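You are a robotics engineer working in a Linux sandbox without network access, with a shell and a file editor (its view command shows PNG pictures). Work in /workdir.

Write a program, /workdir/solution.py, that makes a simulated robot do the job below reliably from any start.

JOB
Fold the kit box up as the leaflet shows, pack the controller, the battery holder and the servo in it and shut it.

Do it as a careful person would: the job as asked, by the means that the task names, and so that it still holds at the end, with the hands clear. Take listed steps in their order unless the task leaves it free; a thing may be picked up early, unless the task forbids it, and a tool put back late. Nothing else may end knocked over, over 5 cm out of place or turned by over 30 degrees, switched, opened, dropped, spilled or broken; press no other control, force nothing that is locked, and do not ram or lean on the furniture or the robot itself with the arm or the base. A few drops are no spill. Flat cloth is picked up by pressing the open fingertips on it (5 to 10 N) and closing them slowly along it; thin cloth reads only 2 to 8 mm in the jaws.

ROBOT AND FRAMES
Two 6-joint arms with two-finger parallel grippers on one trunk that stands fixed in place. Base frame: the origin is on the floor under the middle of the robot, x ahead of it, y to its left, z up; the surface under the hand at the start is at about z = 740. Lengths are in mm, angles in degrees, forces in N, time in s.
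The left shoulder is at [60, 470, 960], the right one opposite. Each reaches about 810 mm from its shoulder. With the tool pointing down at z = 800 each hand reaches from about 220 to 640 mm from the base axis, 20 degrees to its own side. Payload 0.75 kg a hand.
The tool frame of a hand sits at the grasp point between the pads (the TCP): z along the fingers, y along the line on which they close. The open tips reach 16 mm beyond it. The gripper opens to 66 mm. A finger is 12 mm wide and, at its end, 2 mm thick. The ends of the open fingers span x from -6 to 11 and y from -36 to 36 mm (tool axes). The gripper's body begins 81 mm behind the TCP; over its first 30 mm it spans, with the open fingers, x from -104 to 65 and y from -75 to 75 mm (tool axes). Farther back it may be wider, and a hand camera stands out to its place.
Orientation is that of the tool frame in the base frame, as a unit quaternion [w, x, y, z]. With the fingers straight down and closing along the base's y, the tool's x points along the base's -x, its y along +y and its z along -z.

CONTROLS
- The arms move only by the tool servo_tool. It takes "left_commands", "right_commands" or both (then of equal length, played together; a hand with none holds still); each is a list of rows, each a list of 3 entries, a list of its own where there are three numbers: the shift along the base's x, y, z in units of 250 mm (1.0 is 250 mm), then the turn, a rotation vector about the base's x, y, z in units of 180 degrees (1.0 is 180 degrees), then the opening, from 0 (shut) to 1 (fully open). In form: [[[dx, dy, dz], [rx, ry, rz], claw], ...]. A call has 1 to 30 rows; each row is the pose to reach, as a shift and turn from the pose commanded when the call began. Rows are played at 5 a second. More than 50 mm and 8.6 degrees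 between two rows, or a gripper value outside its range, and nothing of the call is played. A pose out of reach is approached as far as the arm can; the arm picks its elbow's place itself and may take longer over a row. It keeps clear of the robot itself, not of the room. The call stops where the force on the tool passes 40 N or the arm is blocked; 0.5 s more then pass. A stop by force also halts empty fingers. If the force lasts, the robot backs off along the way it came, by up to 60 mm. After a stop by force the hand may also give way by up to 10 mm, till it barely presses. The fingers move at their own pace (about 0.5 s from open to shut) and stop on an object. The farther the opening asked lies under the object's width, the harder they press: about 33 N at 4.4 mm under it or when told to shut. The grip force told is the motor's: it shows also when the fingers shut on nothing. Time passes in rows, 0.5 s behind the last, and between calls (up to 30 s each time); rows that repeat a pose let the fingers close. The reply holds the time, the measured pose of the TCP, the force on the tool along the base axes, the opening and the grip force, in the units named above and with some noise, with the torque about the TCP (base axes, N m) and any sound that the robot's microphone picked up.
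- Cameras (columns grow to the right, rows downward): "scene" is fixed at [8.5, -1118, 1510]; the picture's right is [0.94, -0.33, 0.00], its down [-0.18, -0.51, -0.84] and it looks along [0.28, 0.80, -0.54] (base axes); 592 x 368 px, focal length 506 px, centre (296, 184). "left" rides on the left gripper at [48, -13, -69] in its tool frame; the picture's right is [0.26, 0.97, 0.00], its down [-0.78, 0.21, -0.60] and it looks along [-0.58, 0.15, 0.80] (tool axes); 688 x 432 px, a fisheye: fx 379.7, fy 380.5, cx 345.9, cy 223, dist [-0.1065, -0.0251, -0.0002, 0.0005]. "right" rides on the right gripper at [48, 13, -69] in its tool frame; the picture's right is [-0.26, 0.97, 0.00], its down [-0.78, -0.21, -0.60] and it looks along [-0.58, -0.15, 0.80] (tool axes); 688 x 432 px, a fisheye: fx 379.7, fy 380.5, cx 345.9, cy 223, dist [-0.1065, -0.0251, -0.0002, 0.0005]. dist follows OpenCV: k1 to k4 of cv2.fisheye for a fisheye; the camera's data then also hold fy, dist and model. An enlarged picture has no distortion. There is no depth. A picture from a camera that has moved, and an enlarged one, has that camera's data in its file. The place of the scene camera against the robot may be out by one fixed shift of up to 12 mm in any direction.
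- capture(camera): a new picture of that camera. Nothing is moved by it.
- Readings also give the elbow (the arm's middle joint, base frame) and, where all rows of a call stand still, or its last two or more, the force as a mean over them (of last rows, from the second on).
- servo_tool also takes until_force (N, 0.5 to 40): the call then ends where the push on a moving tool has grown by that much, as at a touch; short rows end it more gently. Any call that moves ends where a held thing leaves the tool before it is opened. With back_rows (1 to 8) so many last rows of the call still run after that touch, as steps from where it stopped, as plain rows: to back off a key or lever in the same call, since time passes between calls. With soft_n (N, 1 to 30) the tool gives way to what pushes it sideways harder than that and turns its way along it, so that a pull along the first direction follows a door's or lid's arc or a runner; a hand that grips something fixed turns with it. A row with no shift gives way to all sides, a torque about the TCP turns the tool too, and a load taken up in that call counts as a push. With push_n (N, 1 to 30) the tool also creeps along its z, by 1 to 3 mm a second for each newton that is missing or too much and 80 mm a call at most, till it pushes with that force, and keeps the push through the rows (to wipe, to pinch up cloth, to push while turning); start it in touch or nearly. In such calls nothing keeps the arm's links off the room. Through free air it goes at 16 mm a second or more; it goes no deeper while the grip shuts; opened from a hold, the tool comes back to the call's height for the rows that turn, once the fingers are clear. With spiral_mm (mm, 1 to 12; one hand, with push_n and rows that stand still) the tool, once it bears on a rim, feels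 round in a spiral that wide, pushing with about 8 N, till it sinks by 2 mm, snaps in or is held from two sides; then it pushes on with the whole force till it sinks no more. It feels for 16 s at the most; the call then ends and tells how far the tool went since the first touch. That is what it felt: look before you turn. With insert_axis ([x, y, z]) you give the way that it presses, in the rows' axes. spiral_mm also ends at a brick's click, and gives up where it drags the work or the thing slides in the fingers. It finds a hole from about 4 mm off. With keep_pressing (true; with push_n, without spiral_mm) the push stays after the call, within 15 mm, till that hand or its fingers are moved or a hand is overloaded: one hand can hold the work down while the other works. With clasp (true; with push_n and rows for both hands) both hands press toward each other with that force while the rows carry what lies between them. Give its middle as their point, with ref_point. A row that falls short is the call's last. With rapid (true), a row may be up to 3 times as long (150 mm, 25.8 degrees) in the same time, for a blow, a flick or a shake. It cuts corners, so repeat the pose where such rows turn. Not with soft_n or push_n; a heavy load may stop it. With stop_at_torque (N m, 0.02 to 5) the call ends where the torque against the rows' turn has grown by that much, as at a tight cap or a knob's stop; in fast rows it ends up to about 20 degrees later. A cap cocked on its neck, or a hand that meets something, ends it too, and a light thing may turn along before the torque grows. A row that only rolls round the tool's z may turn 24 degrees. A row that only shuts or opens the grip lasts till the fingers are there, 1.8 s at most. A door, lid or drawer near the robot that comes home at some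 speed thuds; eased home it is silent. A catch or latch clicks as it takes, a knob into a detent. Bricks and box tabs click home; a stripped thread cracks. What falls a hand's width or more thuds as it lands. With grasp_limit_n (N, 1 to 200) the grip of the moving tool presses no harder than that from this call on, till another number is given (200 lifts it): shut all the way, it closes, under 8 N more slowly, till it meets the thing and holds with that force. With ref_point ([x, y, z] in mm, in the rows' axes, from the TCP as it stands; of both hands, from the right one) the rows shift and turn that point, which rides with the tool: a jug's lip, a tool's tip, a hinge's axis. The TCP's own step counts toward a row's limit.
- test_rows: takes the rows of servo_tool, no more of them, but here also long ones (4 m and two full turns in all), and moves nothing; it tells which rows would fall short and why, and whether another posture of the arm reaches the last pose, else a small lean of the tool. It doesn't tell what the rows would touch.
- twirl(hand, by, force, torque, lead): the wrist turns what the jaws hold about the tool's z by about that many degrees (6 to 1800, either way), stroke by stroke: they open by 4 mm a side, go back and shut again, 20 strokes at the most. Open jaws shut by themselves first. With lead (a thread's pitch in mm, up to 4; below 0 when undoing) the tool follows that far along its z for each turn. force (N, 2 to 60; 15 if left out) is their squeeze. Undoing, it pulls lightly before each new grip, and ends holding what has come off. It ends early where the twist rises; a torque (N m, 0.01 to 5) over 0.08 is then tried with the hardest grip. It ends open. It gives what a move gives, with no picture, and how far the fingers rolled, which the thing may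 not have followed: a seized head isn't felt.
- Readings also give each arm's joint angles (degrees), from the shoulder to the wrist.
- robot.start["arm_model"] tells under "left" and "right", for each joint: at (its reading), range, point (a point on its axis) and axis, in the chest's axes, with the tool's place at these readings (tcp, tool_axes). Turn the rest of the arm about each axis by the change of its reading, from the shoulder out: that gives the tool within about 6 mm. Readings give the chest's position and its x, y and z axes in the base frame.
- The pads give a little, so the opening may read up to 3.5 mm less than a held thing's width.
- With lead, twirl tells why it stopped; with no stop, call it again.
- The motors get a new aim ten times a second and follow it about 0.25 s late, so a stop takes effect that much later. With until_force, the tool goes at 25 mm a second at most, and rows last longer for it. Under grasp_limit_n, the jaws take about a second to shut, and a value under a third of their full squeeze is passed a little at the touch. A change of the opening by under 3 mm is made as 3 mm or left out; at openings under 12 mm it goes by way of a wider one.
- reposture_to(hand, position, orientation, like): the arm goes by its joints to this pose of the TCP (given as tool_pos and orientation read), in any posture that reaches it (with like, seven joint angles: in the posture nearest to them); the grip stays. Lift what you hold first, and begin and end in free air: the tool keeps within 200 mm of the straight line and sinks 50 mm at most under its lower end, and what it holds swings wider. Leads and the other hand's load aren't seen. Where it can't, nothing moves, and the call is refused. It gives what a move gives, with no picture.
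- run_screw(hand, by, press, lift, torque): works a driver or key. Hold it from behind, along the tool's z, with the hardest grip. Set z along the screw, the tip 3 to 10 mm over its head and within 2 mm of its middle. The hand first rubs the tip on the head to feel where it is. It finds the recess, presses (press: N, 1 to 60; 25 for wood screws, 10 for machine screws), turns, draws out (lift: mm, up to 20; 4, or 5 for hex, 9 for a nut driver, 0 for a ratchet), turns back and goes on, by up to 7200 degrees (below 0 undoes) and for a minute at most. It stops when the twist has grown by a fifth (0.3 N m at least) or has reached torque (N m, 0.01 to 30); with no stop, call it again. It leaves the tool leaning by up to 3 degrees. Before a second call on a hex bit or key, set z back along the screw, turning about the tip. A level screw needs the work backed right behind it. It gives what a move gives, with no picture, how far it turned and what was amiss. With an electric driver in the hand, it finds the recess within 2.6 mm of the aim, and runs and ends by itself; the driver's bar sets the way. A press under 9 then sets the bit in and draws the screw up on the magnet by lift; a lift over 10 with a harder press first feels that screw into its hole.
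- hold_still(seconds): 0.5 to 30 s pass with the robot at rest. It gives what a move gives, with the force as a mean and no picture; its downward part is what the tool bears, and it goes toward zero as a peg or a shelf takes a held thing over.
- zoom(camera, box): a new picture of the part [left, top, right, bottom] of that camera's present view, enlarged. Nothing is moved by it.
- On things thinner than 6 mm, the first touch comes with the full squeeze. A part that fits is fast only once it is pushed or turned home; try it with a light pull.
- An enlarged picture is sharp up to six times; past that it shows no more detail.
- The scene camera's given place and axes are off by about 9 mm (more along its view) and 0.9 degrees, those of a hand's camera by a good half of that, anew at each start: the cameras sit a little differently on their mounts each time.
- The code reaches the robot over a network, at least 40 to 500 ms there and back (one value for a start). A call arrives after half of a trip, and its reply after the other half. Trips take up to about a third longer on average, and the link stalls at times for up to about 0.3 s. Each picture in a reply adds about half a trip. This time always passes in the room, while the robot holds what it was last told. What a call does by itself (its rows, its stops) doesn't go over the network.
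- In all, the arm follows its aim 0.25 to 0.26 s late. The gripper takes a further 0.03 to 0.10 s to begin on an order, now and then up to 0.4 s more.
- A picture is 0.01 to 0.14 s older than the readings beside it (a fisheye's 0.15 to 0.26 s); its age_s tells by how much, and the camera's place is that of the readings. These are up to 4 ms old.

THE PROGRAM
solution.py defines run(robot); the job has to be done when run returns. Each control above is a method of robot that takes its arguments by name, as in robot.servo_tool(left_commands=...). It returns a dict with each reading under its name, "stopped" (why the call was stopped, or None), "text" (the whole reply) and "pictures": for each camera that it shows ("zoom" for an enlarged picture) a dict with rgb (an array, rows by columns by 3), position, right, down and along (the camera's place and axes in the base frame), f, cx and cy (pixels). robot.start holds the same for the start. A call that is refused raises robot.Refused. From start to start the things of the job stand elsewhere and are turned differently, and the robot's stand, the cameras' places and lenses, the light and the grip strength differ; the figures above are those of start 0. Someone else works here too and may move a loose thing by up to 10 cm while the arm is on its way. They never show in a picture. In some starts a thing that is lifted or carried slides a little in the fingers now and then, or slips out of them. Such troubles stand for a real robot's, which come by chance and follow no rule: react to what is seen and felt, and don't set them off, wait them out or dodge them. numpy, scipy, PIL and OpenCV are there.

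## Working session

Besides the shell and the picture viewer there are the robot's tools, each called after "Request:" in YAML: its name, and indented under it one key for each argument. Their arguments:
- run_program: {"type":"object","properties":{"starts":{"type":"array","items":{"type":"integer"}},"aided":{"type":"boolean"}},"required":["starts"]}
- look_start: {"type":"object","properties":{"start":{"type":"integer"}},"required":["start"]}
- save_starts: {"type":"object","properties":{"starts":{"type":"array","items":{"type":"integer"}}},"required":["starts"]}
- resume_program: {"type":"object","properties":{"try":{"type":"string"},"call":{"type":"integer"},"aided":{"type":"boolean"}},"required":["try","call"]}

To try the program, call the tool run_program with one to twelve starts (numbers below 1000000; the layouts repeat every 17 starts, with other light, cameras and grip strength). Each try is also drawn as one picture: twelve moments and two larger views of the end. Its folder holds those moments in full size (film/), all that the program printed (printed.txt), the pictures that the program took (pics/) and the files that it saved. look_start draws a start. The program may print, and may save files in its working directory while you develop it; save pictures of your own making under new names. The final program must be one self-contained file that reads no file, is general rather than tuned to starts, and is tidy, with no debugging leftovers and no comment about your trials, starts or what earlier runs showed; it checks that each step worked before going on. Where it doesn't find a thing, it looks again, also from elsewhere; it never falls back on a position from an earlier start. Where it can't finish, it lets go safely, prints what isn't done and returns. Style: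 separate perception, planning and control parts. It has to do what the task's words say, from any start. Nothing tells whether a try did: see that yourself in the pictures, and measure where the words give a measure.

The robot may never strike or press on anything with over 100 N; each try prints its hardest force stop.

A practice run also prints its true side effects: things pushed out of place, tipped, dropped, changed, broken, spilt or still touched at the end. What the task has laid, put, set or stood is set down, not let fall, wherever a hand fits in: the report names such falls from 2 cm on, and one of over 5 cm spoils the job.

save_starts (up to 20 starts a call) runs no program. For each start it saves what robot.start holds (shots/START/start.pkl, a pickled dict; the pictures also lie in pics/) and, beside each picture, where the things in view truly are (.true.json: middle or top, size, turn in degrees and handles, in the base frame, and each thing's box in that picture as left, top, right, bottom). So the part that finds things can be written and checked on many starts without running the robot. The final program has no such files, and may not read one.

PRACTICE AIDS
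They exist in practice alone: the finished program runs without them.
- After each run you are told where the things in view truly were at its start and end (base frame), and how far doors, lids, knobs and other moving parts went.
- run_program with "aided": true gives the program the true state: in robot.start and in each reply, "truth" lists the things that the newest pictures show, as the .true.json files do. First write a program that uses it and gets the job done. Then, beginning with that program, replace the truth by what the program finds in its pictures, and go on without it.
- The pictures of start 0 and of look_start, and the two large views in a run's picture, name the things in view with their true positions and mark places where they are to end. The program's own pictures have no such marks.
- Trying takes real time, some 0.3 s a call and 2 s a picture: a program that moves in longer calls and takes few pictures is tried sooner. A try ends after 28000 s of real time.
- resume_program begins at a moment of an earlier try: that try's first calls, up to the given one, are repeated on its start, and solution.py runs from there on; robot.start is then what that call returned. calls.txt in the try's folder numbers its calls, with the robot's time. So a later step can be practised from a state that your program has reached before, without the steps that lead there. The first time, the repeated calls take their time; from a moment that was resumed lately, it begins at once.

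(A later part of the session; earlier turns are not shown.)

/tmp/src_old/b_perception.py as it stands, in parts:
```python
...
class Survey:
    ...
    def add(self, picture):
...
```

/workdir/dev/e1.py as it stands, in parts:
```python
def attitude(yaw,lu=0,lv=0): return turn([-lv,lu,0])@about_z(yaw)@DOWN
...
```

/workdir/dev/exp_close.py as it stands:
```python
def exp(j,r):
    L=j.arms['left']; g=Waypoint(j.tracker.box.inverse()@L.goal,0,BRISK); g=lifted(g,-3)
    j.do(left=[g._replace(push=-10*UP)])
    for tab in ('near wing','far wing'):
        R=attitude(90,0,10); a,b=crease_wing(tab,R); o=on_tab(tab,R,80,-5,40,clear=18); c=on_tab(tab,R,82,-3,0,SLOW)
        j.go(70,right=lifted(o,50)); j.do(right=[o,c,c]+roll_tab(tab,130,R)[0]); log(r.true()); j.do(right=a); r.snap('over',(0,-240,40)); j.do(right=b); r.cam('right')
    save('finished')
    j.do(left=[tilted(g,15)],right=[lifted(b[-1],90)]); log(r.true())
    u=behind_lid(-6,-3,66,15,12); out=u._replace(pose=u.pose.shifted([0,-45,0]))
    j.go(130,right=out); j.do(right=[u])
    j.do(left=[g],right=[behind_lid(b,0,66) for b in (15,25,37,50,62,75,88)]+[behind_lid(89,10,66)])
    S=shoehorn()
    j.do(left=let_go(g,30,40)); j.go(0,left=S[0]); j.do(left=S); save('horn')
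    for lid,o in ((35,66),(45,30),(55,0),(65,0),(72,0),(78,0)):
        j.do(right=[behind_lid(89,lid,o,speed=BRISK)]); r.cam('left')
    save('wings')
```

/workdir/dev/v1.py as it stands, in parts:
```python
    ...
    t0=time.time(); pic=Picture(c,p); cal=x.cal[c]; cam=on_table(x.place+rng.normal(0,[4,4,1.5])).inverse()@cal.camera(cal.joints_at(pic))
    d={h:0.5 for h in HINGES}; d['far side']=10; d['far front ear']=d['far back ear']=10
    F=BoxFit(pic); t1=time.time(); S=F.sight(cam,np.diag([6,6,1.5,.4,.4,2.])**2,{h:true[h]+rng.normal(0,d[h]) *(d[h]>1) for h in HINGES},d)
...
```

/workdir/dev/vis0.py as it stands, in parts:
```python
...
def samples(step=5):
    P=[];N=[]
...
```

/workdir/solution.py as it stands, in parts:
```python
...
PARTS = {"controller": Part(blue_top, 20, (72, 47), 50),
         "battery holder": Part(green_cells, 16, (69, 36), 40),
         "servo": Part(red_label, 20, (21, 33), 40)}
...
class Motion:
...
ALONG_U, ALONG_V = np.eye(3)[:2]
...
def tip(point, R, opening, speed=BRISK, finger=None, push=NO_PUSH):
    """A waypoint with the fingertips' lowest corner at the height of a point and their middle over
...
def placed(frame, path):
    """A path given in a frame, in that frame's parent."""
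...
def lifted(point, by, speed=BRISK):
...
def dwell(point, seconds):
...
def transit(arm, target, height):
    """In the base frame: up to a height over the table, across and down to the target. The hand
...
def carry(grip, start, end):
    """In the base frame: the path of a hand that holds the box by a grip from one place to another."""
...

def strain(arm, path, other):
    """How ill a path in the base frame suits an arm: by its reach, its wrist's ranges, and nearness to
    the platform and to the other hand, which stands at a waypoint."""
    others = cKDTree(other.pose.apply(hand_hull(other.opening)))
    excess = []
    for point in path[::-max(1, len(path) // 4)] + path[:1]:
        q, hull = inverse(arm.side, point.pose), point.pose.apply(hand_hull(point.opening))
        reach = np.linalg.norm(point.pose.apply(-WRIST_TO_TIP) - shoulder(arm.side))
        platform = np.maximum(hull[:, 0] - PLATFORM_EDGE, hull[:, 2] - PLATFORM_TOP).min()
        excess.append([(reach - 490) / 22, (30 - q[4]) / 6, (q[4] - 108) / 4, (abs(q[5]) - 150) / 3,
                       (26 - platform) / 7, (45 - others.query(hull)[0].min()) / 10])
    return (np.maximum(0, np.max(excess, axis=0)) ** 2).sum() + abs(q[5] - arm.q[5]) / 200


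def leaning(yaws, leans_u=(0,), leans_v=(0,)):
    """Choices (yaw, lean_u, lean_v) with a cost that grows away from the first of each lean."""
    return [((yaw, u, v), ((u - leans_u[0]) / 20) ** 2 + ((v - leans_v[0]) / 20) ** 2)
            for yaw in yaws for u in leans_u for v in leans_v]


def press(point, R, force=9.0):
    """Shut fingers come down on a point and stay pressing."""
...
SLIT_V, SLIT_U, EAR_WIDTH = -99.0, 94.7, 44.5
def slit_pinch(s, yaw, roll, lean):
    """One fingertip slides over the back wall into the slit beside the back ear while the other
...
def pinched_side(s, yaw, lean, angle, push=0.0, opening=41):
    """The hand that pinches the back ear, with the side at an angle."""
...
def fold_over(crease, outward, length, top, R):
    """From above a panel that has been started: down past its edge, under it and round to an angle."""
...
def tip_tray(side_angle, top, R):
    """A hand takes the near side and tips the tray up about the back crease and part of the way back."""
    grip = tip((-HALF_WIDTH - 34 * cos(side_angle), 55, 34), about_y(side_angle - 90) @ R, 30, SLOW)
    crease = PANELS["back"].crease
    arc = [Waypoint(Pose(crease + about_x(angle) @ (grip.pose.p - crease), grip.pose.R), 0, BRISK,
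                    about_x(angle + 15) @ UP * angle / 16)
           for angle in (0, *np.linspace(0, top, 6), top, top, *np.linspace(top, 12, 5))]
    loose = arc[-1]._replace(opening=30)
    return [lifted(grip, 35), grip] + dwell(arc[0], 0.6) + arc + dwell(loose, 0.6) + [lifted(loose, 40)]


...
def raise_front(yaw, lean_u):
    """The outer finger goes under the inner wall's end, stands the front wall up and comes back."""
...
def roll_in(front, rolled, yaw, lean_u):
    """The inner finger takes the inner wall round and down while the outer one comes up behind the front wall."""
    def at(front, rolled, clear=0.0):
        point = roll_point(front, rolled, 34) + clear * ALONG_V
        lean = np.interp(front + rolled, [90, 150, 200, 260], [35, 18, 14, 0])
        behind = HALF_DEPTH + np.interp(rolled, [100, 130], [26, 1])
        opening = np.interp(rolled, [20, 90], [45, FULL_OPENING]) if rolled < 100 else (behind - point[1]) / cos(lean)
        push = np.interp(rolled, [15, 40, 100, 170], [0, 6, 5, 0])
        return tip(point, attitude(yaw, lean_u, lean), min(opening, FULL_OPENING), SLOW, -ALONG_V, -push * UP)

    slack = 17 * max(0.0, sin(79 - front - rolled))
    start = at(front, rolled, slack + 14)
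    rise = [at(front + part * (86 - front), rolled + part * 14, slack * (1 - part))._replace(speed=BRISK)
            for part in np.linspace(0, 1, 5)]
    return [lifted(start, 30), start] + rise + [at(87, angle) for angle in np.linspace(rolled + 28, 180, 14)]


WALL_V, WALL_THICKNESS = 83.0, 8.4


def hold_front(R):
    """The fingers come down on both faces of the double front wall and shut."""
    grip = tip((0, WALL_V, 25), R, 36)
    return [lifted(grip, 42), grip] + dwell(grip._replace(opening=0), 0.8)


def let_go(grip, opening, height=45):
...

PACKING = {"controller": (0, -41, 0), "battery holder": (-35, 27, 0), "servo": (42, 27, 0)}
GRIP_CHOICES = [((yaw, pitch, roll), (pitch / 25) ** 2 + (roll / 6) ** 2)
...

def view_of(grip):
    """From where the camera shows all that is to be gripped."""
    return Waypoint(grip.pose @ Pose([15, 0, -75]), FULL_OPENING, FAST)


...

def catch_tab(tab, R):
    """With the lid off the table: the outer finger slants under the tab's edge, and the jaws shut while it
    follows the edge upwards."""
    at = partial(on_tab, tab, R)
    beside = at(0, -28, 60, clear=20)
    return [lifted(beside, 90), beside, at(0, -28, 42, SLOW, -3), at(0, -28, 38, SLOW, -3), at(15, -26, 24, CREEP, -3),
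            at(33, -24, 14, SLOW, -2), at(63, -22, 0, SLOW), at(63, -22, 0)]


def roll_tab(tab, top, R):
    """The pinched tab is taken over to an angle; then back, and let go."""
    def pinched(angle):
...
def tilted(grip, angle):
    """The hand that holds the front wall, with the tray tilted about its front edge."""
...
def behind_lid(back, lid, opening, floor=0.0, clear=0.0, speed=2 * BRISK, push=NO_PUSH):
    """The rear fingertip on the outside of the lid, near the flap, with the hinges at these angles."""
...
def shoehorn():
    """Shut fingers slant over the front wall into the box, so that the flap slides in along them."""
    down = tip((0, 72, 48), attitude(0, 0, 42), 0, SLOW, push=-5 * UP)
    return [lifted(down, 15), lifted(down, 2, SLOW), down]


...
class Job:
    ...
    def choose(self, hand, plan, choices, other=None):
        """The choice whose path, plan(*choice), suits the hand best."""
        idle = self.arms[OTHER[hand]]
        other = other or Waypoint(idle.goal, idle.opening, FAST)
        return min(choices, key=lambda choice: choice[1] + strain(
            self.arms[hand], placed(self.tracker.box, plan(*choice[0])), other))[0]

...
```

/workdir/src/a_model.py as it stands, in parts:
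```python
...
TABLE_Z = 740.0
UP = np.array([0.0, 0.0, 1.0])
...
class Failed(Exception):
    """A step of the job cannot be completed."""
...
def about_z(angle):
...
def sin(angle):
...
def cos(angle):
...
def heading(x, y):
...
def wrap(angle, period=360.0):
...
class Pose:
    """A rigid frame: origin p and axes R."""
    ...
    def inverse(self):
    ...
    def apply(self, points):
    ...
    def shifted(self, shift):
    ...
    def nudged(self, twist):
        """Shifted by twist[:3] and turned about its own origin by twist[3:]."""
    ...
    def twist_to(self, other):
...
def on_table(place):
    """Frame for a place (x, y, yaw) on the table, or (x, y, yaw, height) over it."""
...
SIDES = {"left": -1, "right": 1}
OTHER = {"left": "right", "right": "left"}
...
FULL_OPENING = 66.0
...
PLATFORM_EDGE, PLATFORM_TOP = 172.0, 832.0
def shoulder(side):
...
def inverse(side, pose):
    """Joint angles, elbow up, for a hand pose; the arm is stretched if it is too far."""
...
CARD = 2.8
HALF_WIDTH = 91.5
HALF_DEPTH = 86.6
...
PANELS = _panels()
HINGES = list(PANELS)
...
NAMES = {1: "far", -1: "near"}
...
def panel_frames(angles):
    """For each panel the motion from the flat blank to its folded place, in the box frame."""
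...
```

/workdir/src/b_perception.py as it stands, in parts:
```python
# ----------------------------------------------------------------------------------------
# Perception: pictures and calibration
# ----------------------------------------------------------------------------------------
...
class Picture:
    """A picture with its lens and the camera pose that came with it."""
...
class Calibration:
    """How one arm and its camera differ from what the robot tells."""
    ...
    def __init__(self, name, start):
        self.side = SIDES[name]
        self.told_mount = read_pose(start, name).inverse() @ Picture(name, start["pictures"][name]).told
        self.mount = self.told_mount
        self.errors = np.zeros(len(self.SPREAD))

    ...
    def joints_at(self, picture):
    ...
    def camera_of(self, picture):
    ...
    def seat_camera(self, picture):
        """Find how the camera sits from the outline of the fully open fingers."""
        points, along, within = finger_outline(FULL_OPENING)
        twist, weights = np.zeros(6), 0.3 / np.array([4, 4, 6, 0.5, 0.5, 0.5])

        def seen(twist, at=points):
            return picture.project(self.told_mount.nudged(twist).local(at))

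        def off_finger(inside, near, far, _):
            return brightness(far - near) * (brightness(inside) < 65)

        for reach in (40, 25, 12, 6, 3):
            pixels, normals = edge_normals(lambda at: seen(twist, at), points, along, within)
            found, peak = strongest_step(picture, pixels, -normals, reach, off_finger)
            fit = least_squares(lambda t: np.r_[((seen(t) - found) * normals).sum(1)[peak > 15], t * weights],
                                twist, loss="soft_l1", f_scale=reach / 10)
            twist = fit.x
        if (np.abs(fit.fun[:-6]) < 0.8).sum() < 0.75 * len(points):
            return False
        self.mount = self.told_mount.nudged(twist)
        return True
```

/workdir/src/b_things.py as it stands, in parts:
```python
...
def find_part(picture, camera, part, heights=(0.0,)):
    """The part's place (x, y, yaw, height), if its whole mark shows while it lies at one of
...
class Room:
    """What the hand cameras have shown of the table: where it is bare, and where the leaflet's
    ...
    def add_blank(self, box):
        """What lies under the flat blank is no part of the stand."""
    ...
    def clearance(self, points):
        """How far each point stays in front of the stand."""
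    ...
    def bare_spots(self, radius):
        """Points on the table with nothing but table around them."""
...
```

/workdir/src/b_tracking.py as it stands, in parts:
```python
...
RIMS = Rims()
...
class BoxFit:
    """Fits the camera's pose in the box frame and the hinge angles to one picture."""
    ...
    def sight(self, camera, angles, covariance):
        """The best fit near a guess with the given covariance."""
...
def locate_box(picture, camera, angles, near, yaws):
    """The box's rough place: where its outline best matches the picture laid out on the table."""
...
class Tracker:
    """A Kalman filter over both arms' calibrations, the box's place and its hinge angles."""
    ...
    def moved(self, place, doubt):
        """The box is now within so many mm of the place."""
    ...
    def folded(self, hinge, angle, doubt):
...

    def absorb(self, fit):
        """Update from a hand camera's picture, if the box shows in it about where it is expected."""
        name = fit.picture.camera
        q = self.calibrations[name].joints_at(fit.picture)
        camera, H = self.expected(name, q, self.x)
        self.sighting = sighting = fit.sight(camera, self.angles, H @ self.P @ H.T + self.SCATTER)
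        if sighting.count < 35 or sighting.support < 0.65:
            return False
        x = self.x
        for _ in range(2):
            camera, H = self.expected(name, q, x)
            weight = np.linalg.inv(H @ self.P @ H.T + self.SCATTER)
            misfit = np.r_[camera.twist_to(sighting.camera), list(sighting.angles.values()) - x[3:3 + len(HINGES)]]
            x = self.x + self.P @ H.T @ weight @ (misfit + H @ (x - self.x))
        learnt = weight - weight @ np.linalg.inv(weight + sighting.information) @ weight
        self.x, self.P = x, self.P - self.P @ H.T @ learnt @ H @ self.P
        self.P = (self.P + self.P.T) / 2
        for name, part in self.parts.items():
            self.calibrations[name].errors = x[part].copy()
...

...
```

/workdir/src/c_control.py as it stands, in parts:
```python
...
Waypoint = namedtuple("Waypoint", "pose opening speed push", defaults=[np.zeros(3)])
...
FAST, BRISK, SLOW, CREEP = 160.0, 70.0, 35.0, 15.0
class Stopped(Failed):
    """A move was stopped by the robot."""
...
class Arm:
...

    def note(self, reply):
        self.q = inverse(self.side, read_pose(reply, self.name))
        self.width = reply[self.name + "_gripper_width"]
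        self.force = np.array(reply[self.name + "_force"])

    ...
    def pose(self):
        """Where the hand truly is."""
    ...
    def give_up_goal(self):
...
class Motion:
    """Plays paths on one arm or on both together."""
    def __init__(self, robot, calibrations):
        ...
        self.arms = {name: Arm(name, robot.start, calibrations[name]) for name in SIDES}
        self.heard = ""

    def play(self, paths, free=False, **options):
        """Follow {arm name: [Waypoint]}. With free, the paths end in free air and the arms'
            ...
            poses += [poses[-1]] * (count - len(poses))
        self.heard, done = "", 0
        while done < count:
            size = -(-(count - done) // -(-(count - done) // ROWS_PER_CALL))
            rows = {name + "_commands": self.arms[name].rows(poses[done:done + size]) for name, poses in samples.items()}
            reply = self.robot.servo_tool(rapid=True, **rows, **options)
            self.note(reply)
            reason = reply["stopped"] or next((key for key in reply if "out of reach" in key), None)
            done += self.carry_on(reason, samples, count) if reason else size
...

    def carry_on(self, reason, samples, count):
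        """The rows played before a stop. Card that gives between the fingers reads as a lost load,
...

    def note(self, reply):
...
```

```bash
cd /workdir && python3 - <<'E'
s=open('src/d_planning.py').read()

s=s.replace('''def strain(arm, path, other):
    """How ill a path in the base frame suits an arm: by its reach, its wrist's ranges, and nearness to
    the platform and to the other hand, which stands at a waypoint."""''','''def strain(arm, path, other, room):
    """How ill a path in the base frame suits an arm: by its reach, its wrist's ranges, and nearness to
    the platform, to the leaflet and to the other hand, which stands at a waypoint."""''')
s=s.replace('''                       (26 - platform) / 7, (45 - others.query(hull)[0].min()) / 10])''','''                       (26 - platform) / 5, (5 - room.clearance(hull).min()) / 5, (45 - others.query(hull)[0].min()) / 10])''')

s=s.replace('''def leaning(yaws''','''def station(wish, angles, room, fingers=()):
    """The place for the box that is most like the wished one, yet keeps it and the given points
    for fingers off the leaflet. The near back corner must keep away from the robot."""
    frames = panel_frames(angles)
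    points = np.vstack([frames[name].apply(RIMS.points[RIMS.panel == k][::2]) for k, name in enumerate(HINGES)] + list(fingers))
    corner = [-HALF_WIDTH, -HALF_DEPTH, 0]

    def cost(place):
        box = on_table(place)
        overlap = max(0, 5 - room.clearance(box.apply(points)).min())
        nearer = (on_table(wish).apply(corner) - box.apply(corner))[0]
        return (overlap / 2) ** 2 + (nearer / 8) ** 2 + ((place[2] - wish[2]) / 5) ** 2

    return min((np.add(wish, [shift, 0, turned]) for shift in np.arange(-80.0, 1, 4) for turned in range(-8, 15, 2)), key=cost)


def leaning(yaws''')

s=s.replace('''    return [lifted(start, 30), start] + rise + [at(87, angle) for angle in np.linspace(rolled + 28, 180, 14)]


WALL_V, WALL_THICKNESS = 83.0, 8.4


def hold_front(R):
    """The fingers come down on both faces of the double front wall and shut."""
    grip = tip((0, WALL_V, 25), R, 36)
    return [lifted(grip, 42), grip] + dwell(grip._replace(opening=0), 0.8)
''','''    return [lifted(start, 30), start] + rise + [at(87, angle) for angle in np.linspace(min(rolled + 28, 145), 145, 11)]


WALL_V, WALL_THICKNESS = 83.0, 8.4


def bite_wall(R):
    """The jaws shut on the rolled wall, open, sink to its foot and shut again."""
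    def at(inner, height, outer=HALF_DEPTH + 1.5):
        return tip((0, inner, height), R, outer - inner, SLOW, -ALONG_V)

    shut = dwell(tip((0, WALL_V, 12), R, 0, SLOW), 0.6)
    return ([at(62, 15), at(66, 13), at(74, 13)] + shut + dwell(at(55, 13, 100), 0.8)
            + [at(58, 12), at(64, 12), at(72, 12)] + shut)


def seat_wall(R):
    """With a light grip on the double wall: down, so that its tabs go into the slots; then up and away."""
    shut = tip((0, WALL_V, 12), R, 0, SLOW)
    down = tip((0, WALL_V, 7), R, 0, CREEP, push=-7 * UP)
    return dwell(shut, 0.6) + dwell(down, 0.8) + [lifted(shut, -3)], let_go(lifted(shut, -2), 30, 58)


def close_on(grip, height):
    """The fingers come down round a thing, settle and shut."""
    return [lifted(grip, height, FAST)] + dwell(grip, 0.6) + dwell(grip._replace(opening=0), 0.6)


def hold_front(R):
    return close_on(tip((0, WALL_V, 25), R, 36), 42)


def hold_side(s, v, angle, R):
    return close_on(tip((s * (HALF_WIDTH + 30 * cos(angle)), v, 30), R, 36), 38)
''')

a=s.index('PACKING = {'); b=s.index('def view_of')
s=s[:a]+'''PACKING = {"battery holder": (-35, 27), "servo": (42, 27), "controller": (0, -41)}
PARKING_Y = 262.0
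GRIP_CHOICES = [((yaw, pitch, roll), (pitch / 20) ** 2 + (roll / 5) ** 2)
                for yaw in (0, 180) for pitch in (0, 12, -12, 24, -24, 35, -35) for roll in (0, 7, -7, 14, -14, 20, -20)]


def part_grip(part, yaw, pitch, roll):
    """In a part's frame: the open hand round it."""
    return tip((0, 0, 6 - abs(roll) / 5), attitude(yaw, pitch, roll), min(part.width + 20, FULL_OPENING), BRISK)


def parking_spot(place, others, room):
    """A bare spot in easy reach of the left hand, beside the box's ways and clear of the other parts."""
    spots = room.bare_spots(48)[:, :2]
    reach = np.linalg.norm(spots - shoulder(SIDES["left"])[:2], axis=1)
    cost = np.linalg.norm(spots - place[:2], axis=1) + 3 * np.maximum(0, np.abs(reach - 400) - 100)
    fit = (spots[:, 1] > PARKING_Y) & (spots[:, 0] > PLATFORM_EDGE + 110) & (reach < 570)
    for other in others:
        fit &= np.linalg.norm(spots - other[:2], axis=1) > 98
    if not fit.any():
        raise Failed("there is no bare spot on the table")
    return spots[fit][cost[fit].argmin()]


def view_towards(point, yaw, height):
    """The open hand, with its fingertips at a height and its camera aimed at a point."""
    back = 0.72 * (height + 85 - point[2]) - 48
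    return tip([point[0] - back * cos(yaw), point[1] - back * sin(yaw), height], attitude(yaw), FULL_OPENING, FAST)


'''+s[b:]

s=s.replace('''def catch_tab(tab, R):
    """With the lid off the table: the outer finger slants under the tab's edge, and the jaws shut while it
    follows the edge upwards."""
    at = partial(on_tab, tab, R)
''','''def catch_tab(tab, angle, R):
    """With the lid off the table: the outer finger slants under the tab's edge, and the jaws shut while it
    follows the edge upwards. A tab that stands up already is just pinched."""
    at = partial(on_tab, tab, R)
    if angle > 35:
        roll = max(angle - 85, -22)
        around = at(angle, roll, 40, clear=18)
        return [lifted(around, 50), around] + dwell(at(roll + 85, roll, 0, SLOW), 0.6)
''')
s=s.replace('''    return [lifted(down, 15), lifted(down, 2, SLOW), down]
''','''    return ([lifted(down, 15), lifted(down, 2, SLOW), down],
            [Waypoint(down.pose @ Pose(-45 * UP), 0, SLOW), Waypoint(down.pose @ Pose(-100 * UP), FULL_OPENING, FAST)])
''').replace('so that the flap slides in along them."""','so that the flap slides in along them;\n    then they are drawn out."""')
open('src/d_planning.py','w').write(s)

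s=open('src/c_control.py').read()
s=s.replace('''            rows = {name + "_commands": self.arms[name].rows(poses[done:done + size]) for name, poses in samples.items()}
            reply = self.robot.servo_tool(rapid=True, **rows, **options)
            self.note(reply)
''','''            reply = self.send({name: poses[done:done + size] for name, poses in samples.items()}, options)
''')
s=s.replace('''    def carry_on(self''','''    def send(self, samples, options):
        before = {name: self.arms[name].commanded for name in samples}
        rows = {name + "_commands": self.arms[name].rows(poses) for name, poses in samples.items()}
        try:
            reply = self.robot.servo_tool(rapid=True, **rows, **options)
        except self.robot.Refused as refusal:
            for name, commanded in before.items():
                self.arms[name].commanded = commanded
                self.arms[name].give_up_goal()
            raise Stopped(str(refusal)) from refusal
        self.clicks += sum(key.count("click") + str(value).count("click") for key, value in reply.items() if "heard" in key)
        for arm in self.arms.values():
            arm.note(reply)
        return reply

    def carry_on(self''')
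s=s[:s.index('\n    def note(self, reply):\n        self.heard')]
s=s.replace('self.heard = ""','self.clicks = 0').replace('self.heard, done = "", 0','done = 0')
open('src/c_control.py','w').write(s)

s=open('src/b_perception.py').read()
s=s.replace("        self.mount = self.told_mount\n","        self.mount, self.seated = self.told_mount, False\n")
s=s.replace('''        if (np.abs(fit.fun[:-6]) < 0.8).sum() < 0.75 * len(points):
            return False
        self.mount = self.told_mount.nudged(twist)
        return True''','''        if (np.abs(fit.fun[:-6]) < 0.8).sum() >= 0.75 * len(points):
            self.mount, self.seated = self.told_mount.nudged(twist), True''')
open('src/b_perception.py','w').write(s)

s=open('src/b_tracking.py').read()
a=s.index('    def absorb(self, fit):')
s=s[:a]+'''    def sight(self, fit, q):
        """The best fit to a picture near the present state, with that state."""
        camera, H = self.expected(fit.picture.camera, q, self.x)
        return fit.sight(camera, self.angles, H @ self.P @ H.T + self.SCATTER), self.x.copy(), self.P.copy()

    def absorb(self, name, q, sighting):
        x = self.x
        for _ in range(2):
            camera, H = self.expected(name, q, x)
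            weight = np.linalg.inv(H @ self.P @ H.T + self.SCATTER)
            misfit = np.r_[camera.twist_to(sighting.camera), list(sighting.angles.values()) - x[3:3 + len(HINGES)]]
            x = self.x + self.P @ H.T @ weight @ (misfit + H @ (x - self.x))
        learnt = weight - weight @ np.linalg.inv(weight + sighting.information) @ weight
        self.x, self.P = x, self.P - self.P @ H.T @ learnt @ H @ self.P
        self.P = (self.P + self.P.T) / 2
        for name, part in self.parts.items():
            self.calibrations[name].errors = x[part].copy()

    def update(self, picture):
        """Update from a hand camera's picture and tell whether the box showed. Unless it shows
        clearly where it is expected, all of the picture is searched, as it may have been moved."""
        fit, calibration = BoxFit(picture), self.calibrations[picture.camera]
        q = calibration.joints_at(picture)
        tried = [self.sight(fit, q)]
        if tried[0][0].count < 35 or tried[0][0].support < 0.65:
            search = partial(locate_box, picture, calibration.camera(q), self.angles)
            place = search(self.place, self.place[2] + np.arange(-42, 43, 6))
            self.moved(search(place, place[2] + np.arange(-6, 7, 2)), 15)
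            tried.append(self.sight(fit, q))
        for least, (self.sighting, self.x, self.P) in reversed(list(zip((0.48, 0.7), tried))):
            if self.sighting.count >= 35 and self.sighting.support >= least:
                self.absorb(picture.camera, q, self.sighting)
                return True
        return False
'''
open('src/b_tracking.py','w').write(s)
E
cat > src/e_job.py <<'E'


# ----------------------------------------------------------------------------------------
# Job: looking, moving and holding, as all steps need them
# ----------------------------------------------------------------------------------------

BASE = on_table((0, 0, 0))
REST = {"left": tip((400, 115, 75), attitude(71, -8, 25), FULL_OPENING),
        "right": tip((370, -310, 130), attitude(70, 0, -10), FULL_OPENING)}
FULL_SQUEEZE = 200


def apart(place, other):
    """How far two places differ, in mm; a degree counts as 2.5 mm."""
    return np.abs(np.subtract(place[:3], other[:3]) * [1, 1, 2.5]).max()


class Bench:
    """The robot at its table, with what it knows of the things there."""

    def __init__(self, robot):
        self.robot = robot
        self.calibrations = {name: Calibration(name, robot.start) for name in SIDES}
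        self.motion = Motion(robot, self.calibrations)
        self.arms = self.motion.arms
        self.tracker, self.room, self.parts = Tracker(self.calibrations), Room(), {}
        self.front_grip = None
        for name in SIDES:
            self.calibrations[name].seat_camera(Picture(name, robot.start["pictures"][name]))

    def picture(self, camera):
        picture = Picture(camera, self.robot.capture(camera=camera)["pictures"][camera])
        if camera in SIDES and not self.calibrations[camera].seated and self.arms[camera].width > FULL_OPENING - 1:
            self.calibrations[camera].seat_camera(picture)
        return picture

    def look(self, hand):
        return self.tracker.update(self.picture(hand))

    def confirm(self, hand):
        """A last look before touching: the box must still be where the hand's way was planned for."""
        expected = self.tracker.place
        self.look(hand)
        if apart(expected, self.tracker.place) > 20:
            raise Failed("the box has moved")

    def measure(self, hinge, hand):
        """A hinge's angle, from where the hand is or else from other sides."""
        frames = panel_frames(self.tracker.angles)
        middle = frames[hinge].apply(PANELS[hinge].outline.mean(0))
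        choices = [((yaw,), -2 * abs(about_z(yaw)[:, 0] @ frames[hinge].R[:, 2])) for yaw in range(0, 360, 45)]
        self.look(hand)
        while self.tracker.doubt(hinge) > 4:
            if len(choices) < 5:
                raise Failed(f"the {hinge} does not show")
            best = self.choose(hand, lambda yaw: [view_towards(middle, yaw, middle[2] + 95)], choices)
            choices = [choice for choice in choices if choice[0] != best]
            self.go(100, **{hand: view_towards(middle, *best, middle[2] + 95)})
            self.look(hand)
        return self.tracker.angles[hinge]

    def jostled(self):
        self.tracker.moved(self.tracker.place, 4)

    def do(self, frame=None, squeeze=FULL_SQUEEZE, **paths):
        """Follow paths that are given in the box frame or in another."""
        self.motion.play({name: placed(frame or self.tracker.box, path) for name, path in paths.items()}, grasp_limit_n=squeeze)

    def go(self, height=70, frame=None, **targets):
        """Through free air, at a height or above it, to waypoints."""
        targets = {name: placed(frame or self.tracker.box, [target])[0] for name, target in targets.items()}
        paths = {name: transit(self.arms[name], target, height) for name, target in targets.items() if not self.is_at(name, target, 1)}
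        if paths:
            self.motion.play(paths, free=True)

    def is_at(self, hand, point, tolerance):
        arm = self.arms[hand]
        return np.abs(np.r_[arm.goal.twist_to(point.pose), arm.opening - point.opening, arm.push - point.push]).max() < tolerance

    def rest(self, hand):
        """The hand's resting place in the box frame."""
        return placed(self.tracker.box.inverse() @ BASE, [REST[hand]])[0]

    def strain(self, hand, path, frame=None, other=None):
        """The path's strain while the other hand stays or goes to a waypoint in the box frame."""
        idle = self.arms[OTHER[hand]]
        other = placed(self.tracker.box, [other])[0] if other else Waypoint(idle.goal, idle.opening, FAST)
        return strain(self.arms[hand], placed(frame or self.tracker.box, path), other, self.room)

    def choose(self, hand, plan, choices, frame=None, other=None):
        """The choice whose path, plan(*choice), suits the hand best."""
        return min(choices, key=lambda choice: choice[1] + self.strain(hand, plan(*choice[0]), frame, other))[0]

    def best_attitude(self, hand, plan, choices, frame=None, other=None):
        return attitude(*self.choose(hand, lambda *lean: plan(attitude(*lean)), choices, frame, other))

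    def hold_down(self, hand, hold, **targets):
        """One hand presses on the box, unless it does so already, while the other goes to a waypoint."""
        if self.is_at(hand, placed(self.tracker.box, hold)[-1], 7):
            self.go(**targets)
        else:
            self.go(**{hand: hold[0]}, **targets)
            self.do(**{hand: hold})

    def hold_front(self):
        """The left hand takes the double front wall, unless it has it already."""
        if self.front_grip is None:
            path = hold_front(self.best_attitude("left", hold_front, leaning((0,), (-10, 0, -20))))
            self.go(left=path[0]._replace(opening=FULL_OPENING))
            self.confirm("left")
            self.front_grip = self.grip("left", path, WALL_THICKNESS)
        return self.front_grip

    def grip(self, hand, path, width, frame=None, squeeze=FULL_SQUEEZE):
        """Follow a path that shuts on a thing of a width; gives the grip at the height where it took hold."""
        arm = self.arms[hand]
        self.do(frame, squeeze, **{hand: path})
        if not max(1, width - 4.5) < arm.width < width + 4.5:
            raise Failed(f"the {hand} hand has shut on {arm.width:.0f} mm, not on {width:.0f} mm")
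        return lifted(path[-1], arm.pose.p[2] - arm.goal.p[2])

    def release_front(self):
        if self.front_grip is not None:
            grip, self.front_grip = self.front_grip, None
            self.do(left=let_go(grip, 30, 42))

    def carry_box(self, hand, grip, place):
        """Slide the box, held by a grip, to a place."""
        if apart(place, self.tracker.place) > 6:
            self.motion.play({hand: carry(grip, self.tracker.place, place)})
            self.tracker.moved(place, 6)

    def back_off(self):
        """Both hands loosen their hold and rise clear of the box."""
        self.front_grip = None
        for name, arm in self.arms.items():
            for rise in (15, 15, 100):
                loose = Waypoint(arm.pose, min(arm.width + 20, FULL_OPENING), BRISK)
                if loose.pose.p[2] < TABLE_Z + 70 or rise == 100:
                    with suppress(Failed):
                        self.motion.play({name: let_go(loose, loose.opening, np.clip(TABLE_Z + 150 - loose.pose.p[2], 5, rise))})
        self.tracker.moved(self.tracker.place, 12)


# ----------------------------------------------------------------------------------------
# Job: the steps. Each starts from what is seen and raises Failed unless it has worked.
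# ----------------------------------------------------------------------------------------

FOLDING_PLACE, PACKING_PLACE, SHUTTING_PLACE = (400, -55, -4), (400, 70, -4), (380, -30, -8)
TAB_PLACES = {"far wing": (392, -48, -14), "near wing": (400, -48, -2), "flap": (400, -48, -2)}
SEARCH_POINTS = ((360, 300), (510, 280), (370, 130), (520, 120), (350, -10), (500, -10), (620, 220), (430, 420))
PART_SQUEEZE = 20
ATTEMPTS = 4


def require(condition, complaint):
    if not condition:
        raise Failed(complaint)


class Job(Bench):
    def steps(self):
        return [("find the box", self.survey),
                *[(f"get the {name} out of the way", partial(self.clear_away, name)) for name in PARTS],
                ("raise one side", partial(self.raise_sides, 1)),
                ("raise the other side", partial(self.raise_sides, 2)),
                *[(f"fold in the {ear_name(s, end)}", partial(self.fold_ear, s, end)) for end in (-1, 1) for s in (-1, 1)],
                ("roll in the front wall", self.fold_front),
                *[(f"fold up the {tab}", partial(self.fold_tab, tab)) for tab in TAB_PLACES],
                *[(f"pack the {name}", partial(self.pack, name)) for name in PACKING],
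                ("shut the lid", self.shut_lid)]

    def attempt(self, title, step):
        for _ in range(ATTEMPTS):
            try:
                step()
                return True
            except Failed as trouble:
                print(f"Could not {title}: {trouble}.")
                self.back_off()
                with suppress(Failed):
                    self.look_round()
        return False

    def look_round(self):
        """Both hands look at the box from their resting places."""
        self.go(150, BASE, left=view_towards((400, 0, 0), -70, 150), right=view_towards((400, -160, 0), 70, 150))
        for hand in SIDES:
            self.look(hand)

    def survey(self):
        """Finds the flat box and, from several views of it, calibrates the arms and maps the table."""
        scene = self.picture("scene")
        self.tracker.moved(locate_box(scene, scene.told, self.tracker.angles, FOLDING_PLACE, np.arange(-180, 180, 6)), 30)
        y = self.tracker.place[1]
        left, pictures = max(y + 170, 20), []
        for views in ((((300, left - 20, 150), (-45, 0, 0)), ((300, y - 160, 150), (45, 0, 0))),
                      (((420, left + 30, 120), (-115, 5, 20)), ((440, y - 180, 120), (120, 10, -15))),
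                      (((360, left, 110), (-90, 0, 10)), ((360, y - 130, 110), (80, 0, -5)))):
            self.go(0, BASE, **{hand: tip(point, attitude(*lean), FULL_OPENING) for hand, (point, lean) in zip(SIDES, views)})
            for picture in map(self.picture, SIDES):
                if self.calibrations[picture.camera].seated and self.tracker.update(picture):
                    pictures.append(picture)
        require(all(sum(picture.camera == hand for picture in pictures) > 1 for hand in SIDES), "it does not show")
        self.room.add_blank(self.tracker.box)
        for picture in pictures:
            self.scan(picture)

    # The parts

    def scan(self, picture):
        """Note the bare table and the parts in a picture; gives the parts that it shows."""
        camera = self.calibrations[picture.camera].camera_of(picture)
        self.room.add(picture, camera)
        seen = {name: find_part(picture, camera, part) for name, part in PARTS.items()}
        seen = {name: place for name, place in seen.items() if place is not None}
        self.parts.update(seen)
        return seen

    def search(self, wanted):
        """The left hand looks over the table until wanted() holds."""
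        for turned, (x, y) in product((0, -70), SEARCH_POINTS):
            if wanted():
                return
            yaw = heading(*([x, y] - shoulder(SIDES["left"])[:2])) + turned
            self.go(100, BASE, left=view_towards((x, y, 0), yaw, 170), right=REST["right"])
            self.scan(self.picture("left"))
        require(wanted(), "it is nowhere to be seen")

    def view_part(self, name, place, grip):
        """The part's place as seen from close by, with its yaw counted as in the place expected."""
        self.go(75, on_table(place), left=view_of(grip))
        self.parts.pop(name, None)
        require(name in self.scan(self.picture("left")), "it is not where it was")
        seen = self.parts[name]
        return np.r_[seen[:2], place[2] + wrap(seen[2] - place[2], 180), seen[3]]

    def move_part(self, name, targets, height):
        """The left hand carries a part, with the fingertips at a height, to the one of targets() that
        suits it best, sets it down and sees that it lies there."""
        part, left = PARTS[name], self.arms["left"]
        self.go(100, BASE, right=REST["right"])
        for _ in range(ATTEMPTS):
            expected = self.parts[name]
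            grip = part_grip(part, *self.choose("left", lambda *lean: [part_grip(part, *lean)], GRIP_CHOICES, on_table(expected)))
            place = self.view_part(name, expected, grip)
            if apart(place, expected) < 25:
                break
        target = min(targets(), key=lambda spot: self.strain("left", [grip], on_table(spot)))
        held = self.grip("left", close_on(grip, 50), part.width, on_table(place), PART_SQUEEZE)
        del self.parts[name]
        try:
            self.go(height, on_table(target), left=lifted(held, 8))
        except Failed:
            target = place
            self.go(height, on_table(target), left=lifted(held, 8))
            raise
        finally:
            self.do(on_table(target), PART_SQUEEZE, left=dwell(held._replace(speed=SLOW, push=-2 * UP), 0.4))
        require(left.width > part.width - 8, "it has slipped out of the fingers")
        self.do(on_table(target), PART_SQUEEZE, left=let_go(held, part.width + 10, 25))
        require(apart(self.view_part(name, target, grip), target) < 20, "it lies askew")

    def clear_away(self, name):
        """Moves a part that lies where the box is to be folded."""
        def targets():
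            place, others = self.parts[name], [self.parts[other] for other in PARTS if other != name]
            return [(*parking_spot(place, others, self.room), place[2] + turned) for turned in range(-135, 136, 45)]

        self.search(lambda: len(self.parts) == len(PARTS) and self.room.has_shown(SEARCH_POINTS[:2]))
        if self.parts[name][1] < PARKING_Y - 20:
            self.move_part(name, targets, 44)

    def pack(self, name):
        def targets():
            spot = self.tracker.box.apply([*PACKING[name], 0])
            return [(*spot[:2], self.tracker.place[2] + turned, CARD) for turned in (0, 180)]

        place = station(PACKING_PLACE, self.tracker.angles, self.room)
        if apart(place, self.tracker.place) > 30:
            self.carry_box("left", lifted(self.hold_front(), 2), place)
        self.release_front()
        self.go(75, left=view_towards((0, 20, 0), -45, 110), right=self.rest("right"))
        self.jostled()
        require(self.look("left"), "the box does not show")
        self.search(lambda: name in self.parts)
        self.move_part(name, targets, 72)

    # The tray

    def raise_sides(self, count):
        """Raises the side that is easier to get at, until so many stand."""
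        angles = self.tracker.angles
        lying = [s for s in NAMES if angles[side_name(s)] < 78]
        if len(lying) > 2 - count:
            s = min(lying, key=lambda s: self.plan_pinch(s)[0] - 1000 * (angles[side_name(s)] > 9))
            if angles[side_name(s)] <= 9:
                self.start_side(s)
            self.return_to_station()
            self.fold_side(s)

    def folding_place(self):
        flat = self.tracker.angles["far side"] < 60
        fingers = [(152, -50, 3)] if flat else [(134, v, 19) for v in (-115, 115)]
        return station(FOLDING_PLACE, self.tracker.angles, self.room, fingers)

    def plan_pinch(self, s):
        """Cost, yaw and lean of the right hand for pinching a back ear here and tipping it up at the folding place."""
        there, rest = on_table(self.folding_place()), self.rest("left")
        return min((own + self.strain("right", slit_pinch(s, yaw, roll, lean)[2:3], other=rest)
                    + self.strain("right", start_side(s, yaw, lean), there, rest), yaw, lean)
                   for (yaw, roll, lean), own in leaning((90, -90), (1.3,), (0, -10, -20)))

    def fetch_by_ear(self, s):
        """The right hand pinches a flat back ear from edge to edge and slides the box to the folding place."""
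        _, yaw, lean = self.plan_pinch(s)
        for roll in (1.5, 0.3, 2.7, -0.9):
            pinch = slit_pinch(s, yaw, roll, lean)
            self.go(right=lifted(pinch[0], 30), left=self.rest("left"))
            self.confirm("right")
            with suppress(Stopped):
                self.do(right=pinch)
            if abs(self.arms["right"].width - EAR_WIDTH) < 0.6:
                self.carry_box("right", lifted(pinched_side(s, yaw, lean, 0), 5), self.folding_place())
                return yaw, lean
            self.do(right=let_go(pinch[2], pinch[2].opening, 10))
            self.jostled()
        raise Failed("the fingers get no hold of the ear")

    def start_side(self, s):
        path = start_side(s, *self.fetch_by_ear(s))
        self.tracker.folded(side_name(s), 14, 7)
        self.tracker.folded(ear_name(s, -1), 0, 3)
        self.do(right=path)
        self.jostled()
        require(self.measure(side_name(s), "right") > 9, "it lies flat again")

    def return_to_station(self):
        """Brings the box back to the folding place if it has got away from there."""
        place, angles = self.folding_place(), self.tracker.angles
        if apart(place, self.tracker.place) < 32:
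            return
        standing = [s for s in NAMES if angles[side_name(s)] > 60]
        if not standing:
            s = min(NAMES, key=lambda s: angles[side_name(s)])
            self.do(right=let_go(pinched_side(s, *self.fetch_by_ear(s), 0), 58))
            return
        ways = [(hand, hold_side(s, -45 * side, angles[side_name(s)], attitude(yaw, 0, -20 * side)))
                for (hand, side), s, yaw in product(SIDES.items(), standing, (90, -90))]
        hand, path = min(ways, key=lambda way: sum(self.strain(*way, frame, self.rest(OTHER[way[0]])) for frame in (None, on_table(place))))
        self.go(**{hand: path[0], OTHER[hand]: lifted(self.rest(OTHER[hand]), 40)})
        grip = self.grip(hand, path, CARD)
        self.carry_box(hand, lifted(grip, 2), place)
        self.do(**{hand: let_go(grip, FULL_OPENING, 70)})
        self.look(hand)

    def fold_side(self, s):
        hold = press((0, 70, CARD), attitude(75, -8, 25), 11)
        leans = leaning((90, -90), (15 * s, 10 * s, 5 * s, 0), (0, -10, -20, -30))
        there, back = fold_over(s, self.best_attitude("right", lambda R: fold_over(s, R)[0], leans, other=hold[-1]))
        self.hold_down("left", hold, right=there[0])
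        self.confirm("right")
        self.tracker.folded(side_name(s), 72, 25)
        for end in (-1, 1):
            self.tracker.folded(ear_name(s, end), -22, 10)
        self.do(right=there)
        self.robot.hold_still(seconds=8)
        self.do(right=back)
        self.jostled()
        require(self.measure(side_name(s), "right") >= 78, "it leans outwards")

    def hold_back_wall(self, **targets):
        self.hold_down("right", press((0, -115, CARD), attitude(-75, 0, -10)), **targets)

    def fold_ear(self, s, end):
        self.return_to_station()
        hand, ear = "left" if end > 0 else "right", ear_name(s, end)
        hold = HOLD_ENDS[OTHER[hand]]
        plan = partial(swing_ear, s, end, 141 if end > 0 else 147)
        leans = leaning((-90, 90), (-10 * s,), (20 * end, 30 * end))
        there, back = plan(*self.choose(hand, lambda *lean: plan(*lean)[0], leans, other=hold[-1]))
        self.hold_down(OTHER[hand], hold, **{hand: there[0]})
        self.tracker.folded(ear, 75, 25)
        self.tracker.folded(side_name(s), self.tracker.angles[side_name(s)], 4)
        self.do(**{hand: there})
        self.robot.hold_still(seconds=6)
        self.do(**{hand: back})
        self.jostled()
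        require(self.measure(ear, hand) >= 70, "it springs open")

    def fold_front(self):
        self.return_to_station()
        if self.tracker.angles["front"] < 25:
            self.start_front()
        if self.tracker.angles["inner"] < 75:
            self.roll_front()
        self.go(0, left=SQUARE_WALL[0])
        self.do(left=SQUARE_WALL + [SQUARE_WALL[-1], SQUARE_WALL[0]])
        self.go(left=view_towards((0, WALL_V, 30), -30, 110), right=self.rest("right"))
        self.jostled()
        require(self.measure("front", "left") > 82, "it does not stay up")
        for hinge in TRAY_HINGES:
            self.tracker.folded(hinge, 90, 1)

    def start_front(self):
        """Tips the tray so that its front end stays off the table, and raises the front wall from below."""
        plan = partial(tip_tray, self.tracker.angles["near side"], 42)
        path = plan(self.best_attitude("left", plan, leaning((90, -90), (0,), (25, 15)), other=HOLD_ENDS["right"][-1]))
        self.hold_down("right", HOLD_ENDS["right"], left=path[0])
        self.tracker.folded("back", 9, 5)
        self.do(left=path, squeeze=5)
        under, up = raise_front()
        self.go(110, left=under[0])
        self.do(left=under)
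        self.go(40, right=lifted(HOLD_FLOOR[0], 10))
        self.do(right=HOLD_FLOOR)
        self.tracker.folded("front", 35, 20)
        self.do(left=up)
        self.go(0, left=roll_in(40, 0)[0]._replace(opening=FULL_OPENING))
        self.jostled()
        require(self.measure("front", "left") >= 25, "it lies flat again")

    def roll_front(self):
        angles, clicks = self.tracker.angles, self.motion.clicks
        path = roll_in(angles["front"], max(0, angles["top"] + angles["inner"]))
        self.hold_down("right", HOLD_FLOOR, left=path[0])
        for hinge in ("front", "top", "inner"):
            self.tracker.folded(hinge, 45, 20)
        self.do(left=path + bite_wall())
        require(self.arms["left"].width < WALL_THICKNESS + 3, "the inner wall does not go in")
        self.do(right=[lifted(HOLD_FLOOR[0], 28)])
        down, away = seat_wall()
        self.do(left=down + away, squeeze=5)
        require(self.motion.clicks > clicks, "its tabs have not clicked home")
        for hinge, doubt in (("front", 15), ("top", 2), ("inner", 2)):
            self.tracker.folded(hinge, 90, doubt)

    # The lid

    def tilt_tray(self, wish):
        """The left hand slides the tray to a place and tips it forward, which lifts the lid off the table."""
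        grip = self.hold_front()
        self.carry_box("left", lifted(grip, 2), station(wish, self.tracker.angles, self.room))
        right = Waypoint(self.tracker.box.inverse() @ self.arms["right"].goal, FULL_OPENING, FAST)
        self.do(left=[grip._replace(push=-15 * UP), tilted(grip._replace(push=-15 * UP), 17)],
                right=[lifted(right, max(0, 165 - right.pose.p[2]), FAST)])
        self.tracker.folded("floor", 16, 2)
        self.tracker.folded("back", self.tracker.angles["back"], 3)

    def lid_frame(self, lowered=0.0):
        """The lid as it hangs, a little low to be safe, or on its way down to the table."""
        angles = self.tracker.angles
        angles["back"] -= 3
        return panel_frames({hinge: angle * (1 - lowered) for hinge, angle in angles.items()})["lid"]

    def lower_tray(self, **paths):
        self.do(left=[self.front_grip._replace(push=-10 * UP)], **paths)
        self.tracker.folded("floor", 0, 0.5)

    def fold_tab(self, tab):
        self.tilt_tray(TAB_PLACES[tab])
        leans = leaning((0,), (0, 10, 20)) if tab == "flap" else leaning((90,), (0,), (0, -10, 10, 20, -20))
        catch, lid = partial(catch_tab, tab, self.tracker.angles[tab]), self.tracker.box @ self.lid_frame()
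        catch = catch(self.best_attitude("right", lambda R: catch(R)[1:], leans, lid))
        self.go(165, lid, right=catch[0])
        self.confirm("right")
        self.tracker.folded(tab, 70, 28)
        self.do(right=placed(self.lid_frame(), catch))
        require(1 < self.arms["right"].width < 8, "the fingers have missed it")
        if tab == "flap":
            self.bend_flap(leans)
        else:
            self.crease_wing(tab, leans)
        self.tracker.folded("back", 0, 3)
        self.tracker.folded("lid", 0, 2)
        self.jostled()
        require(self.measure(tab, "right") >= (68 if tab == "flap" else 86), "it leans outwards")

    def bend_flap(self, leans):
        lid = self.tracker.box @ self.lid_frame()
        there, back = roll_tab("flap", 135, self.best_attitude("right", lambda R: roll_tab("flap", 135, R)[0], leans, lid))
        self.do(lid, right=there)
        self.robot.hold_still(seconds=8)
        self.do(lid, right=back)
        self.lower_tray()

    def crease_wing(self, wing, leans):
        R = self.best_attitude("right", lambda R: roll_tab(wing, 130, R)[0], leans)
        over, (flat, back) = roll_tab(wing, 130, R)[0], crease_wing(wing, R)
        self.lower_tray(right=[placed(self.lid_frame(lowered), over)[0] for lowered in (0.3, 0.65, 1)] + over + flat + dwell(flat[-1], 1.6) + back)

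    def shut_lid(self):
        grip = self.hold_front()
        self.tilt_tray(SHUTTING_PLACE)

        def under(out):
            angles = self.tracker.angles
            point = behind_lid(angles["back"], angles["lid"], FULL_OPENING, angles["floor"], 26)
            return point._replace(pose=point.pose.shifted(-out * ALONG_V))

        self.go(165, right=lifted(under(45), 60))
        self.confirm("right")
        self.do(right=[under(45), under(0)])
        self.lower_tray(right=[behind_lid(back, 0, FULL_OPENING) for back in (22, 37, 50, 62, 75, 88)] + [behind_lid(89, 10, FULL_OPENING)])
        self.tracker.folded("back", 60, 20)
        self.tracker.folded("lid", 40, 25)
        self.release_front()
        guide, away = shoehorn()
        self.go(0, left=guide[0])
        self.do(left=guide)
        self.lower_lid([behind_lid(89, lid, opening, speed=BRISK) for lid, opening in ((22, 66), (35, 66), (45, 30), (55, 0))], "wings")
        self.lower_lid([behind_lid(89, lid, 0, speed=SLOW) for lid in (65, 72, 78, 82)], "flap")
        self.do(left=away)
        home = behind_lid(89, 90, 0, speed=SLOW)
        self.lower_lid([home, home._replace(push=-10 * UP)], "lid")
        self.robot.hold_still(seconds=8)
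        self.do(right=[home, lifted(home, 20, SLOW)])
        self.go(left=view_towards((0, 50, 50), -60, 110), right=self.rest("right"))
        self.tracker.folded("back", 88, 2)
        self.tracker.folded("lid", 90, 20)
        self.jostled()
        self.look("left")
        require(self.tracker.angles["lid"] > 83, "it comes open again")

    def lower_lid(self, path, what):
        right = self.arms["right"]
        self.do(right=path)
        require(right.pose.p[2] - right.goal.p[2] < 13 - 9 * right.push.any(), f"the {what} would not go in")
E
```

```text
(no output)
```

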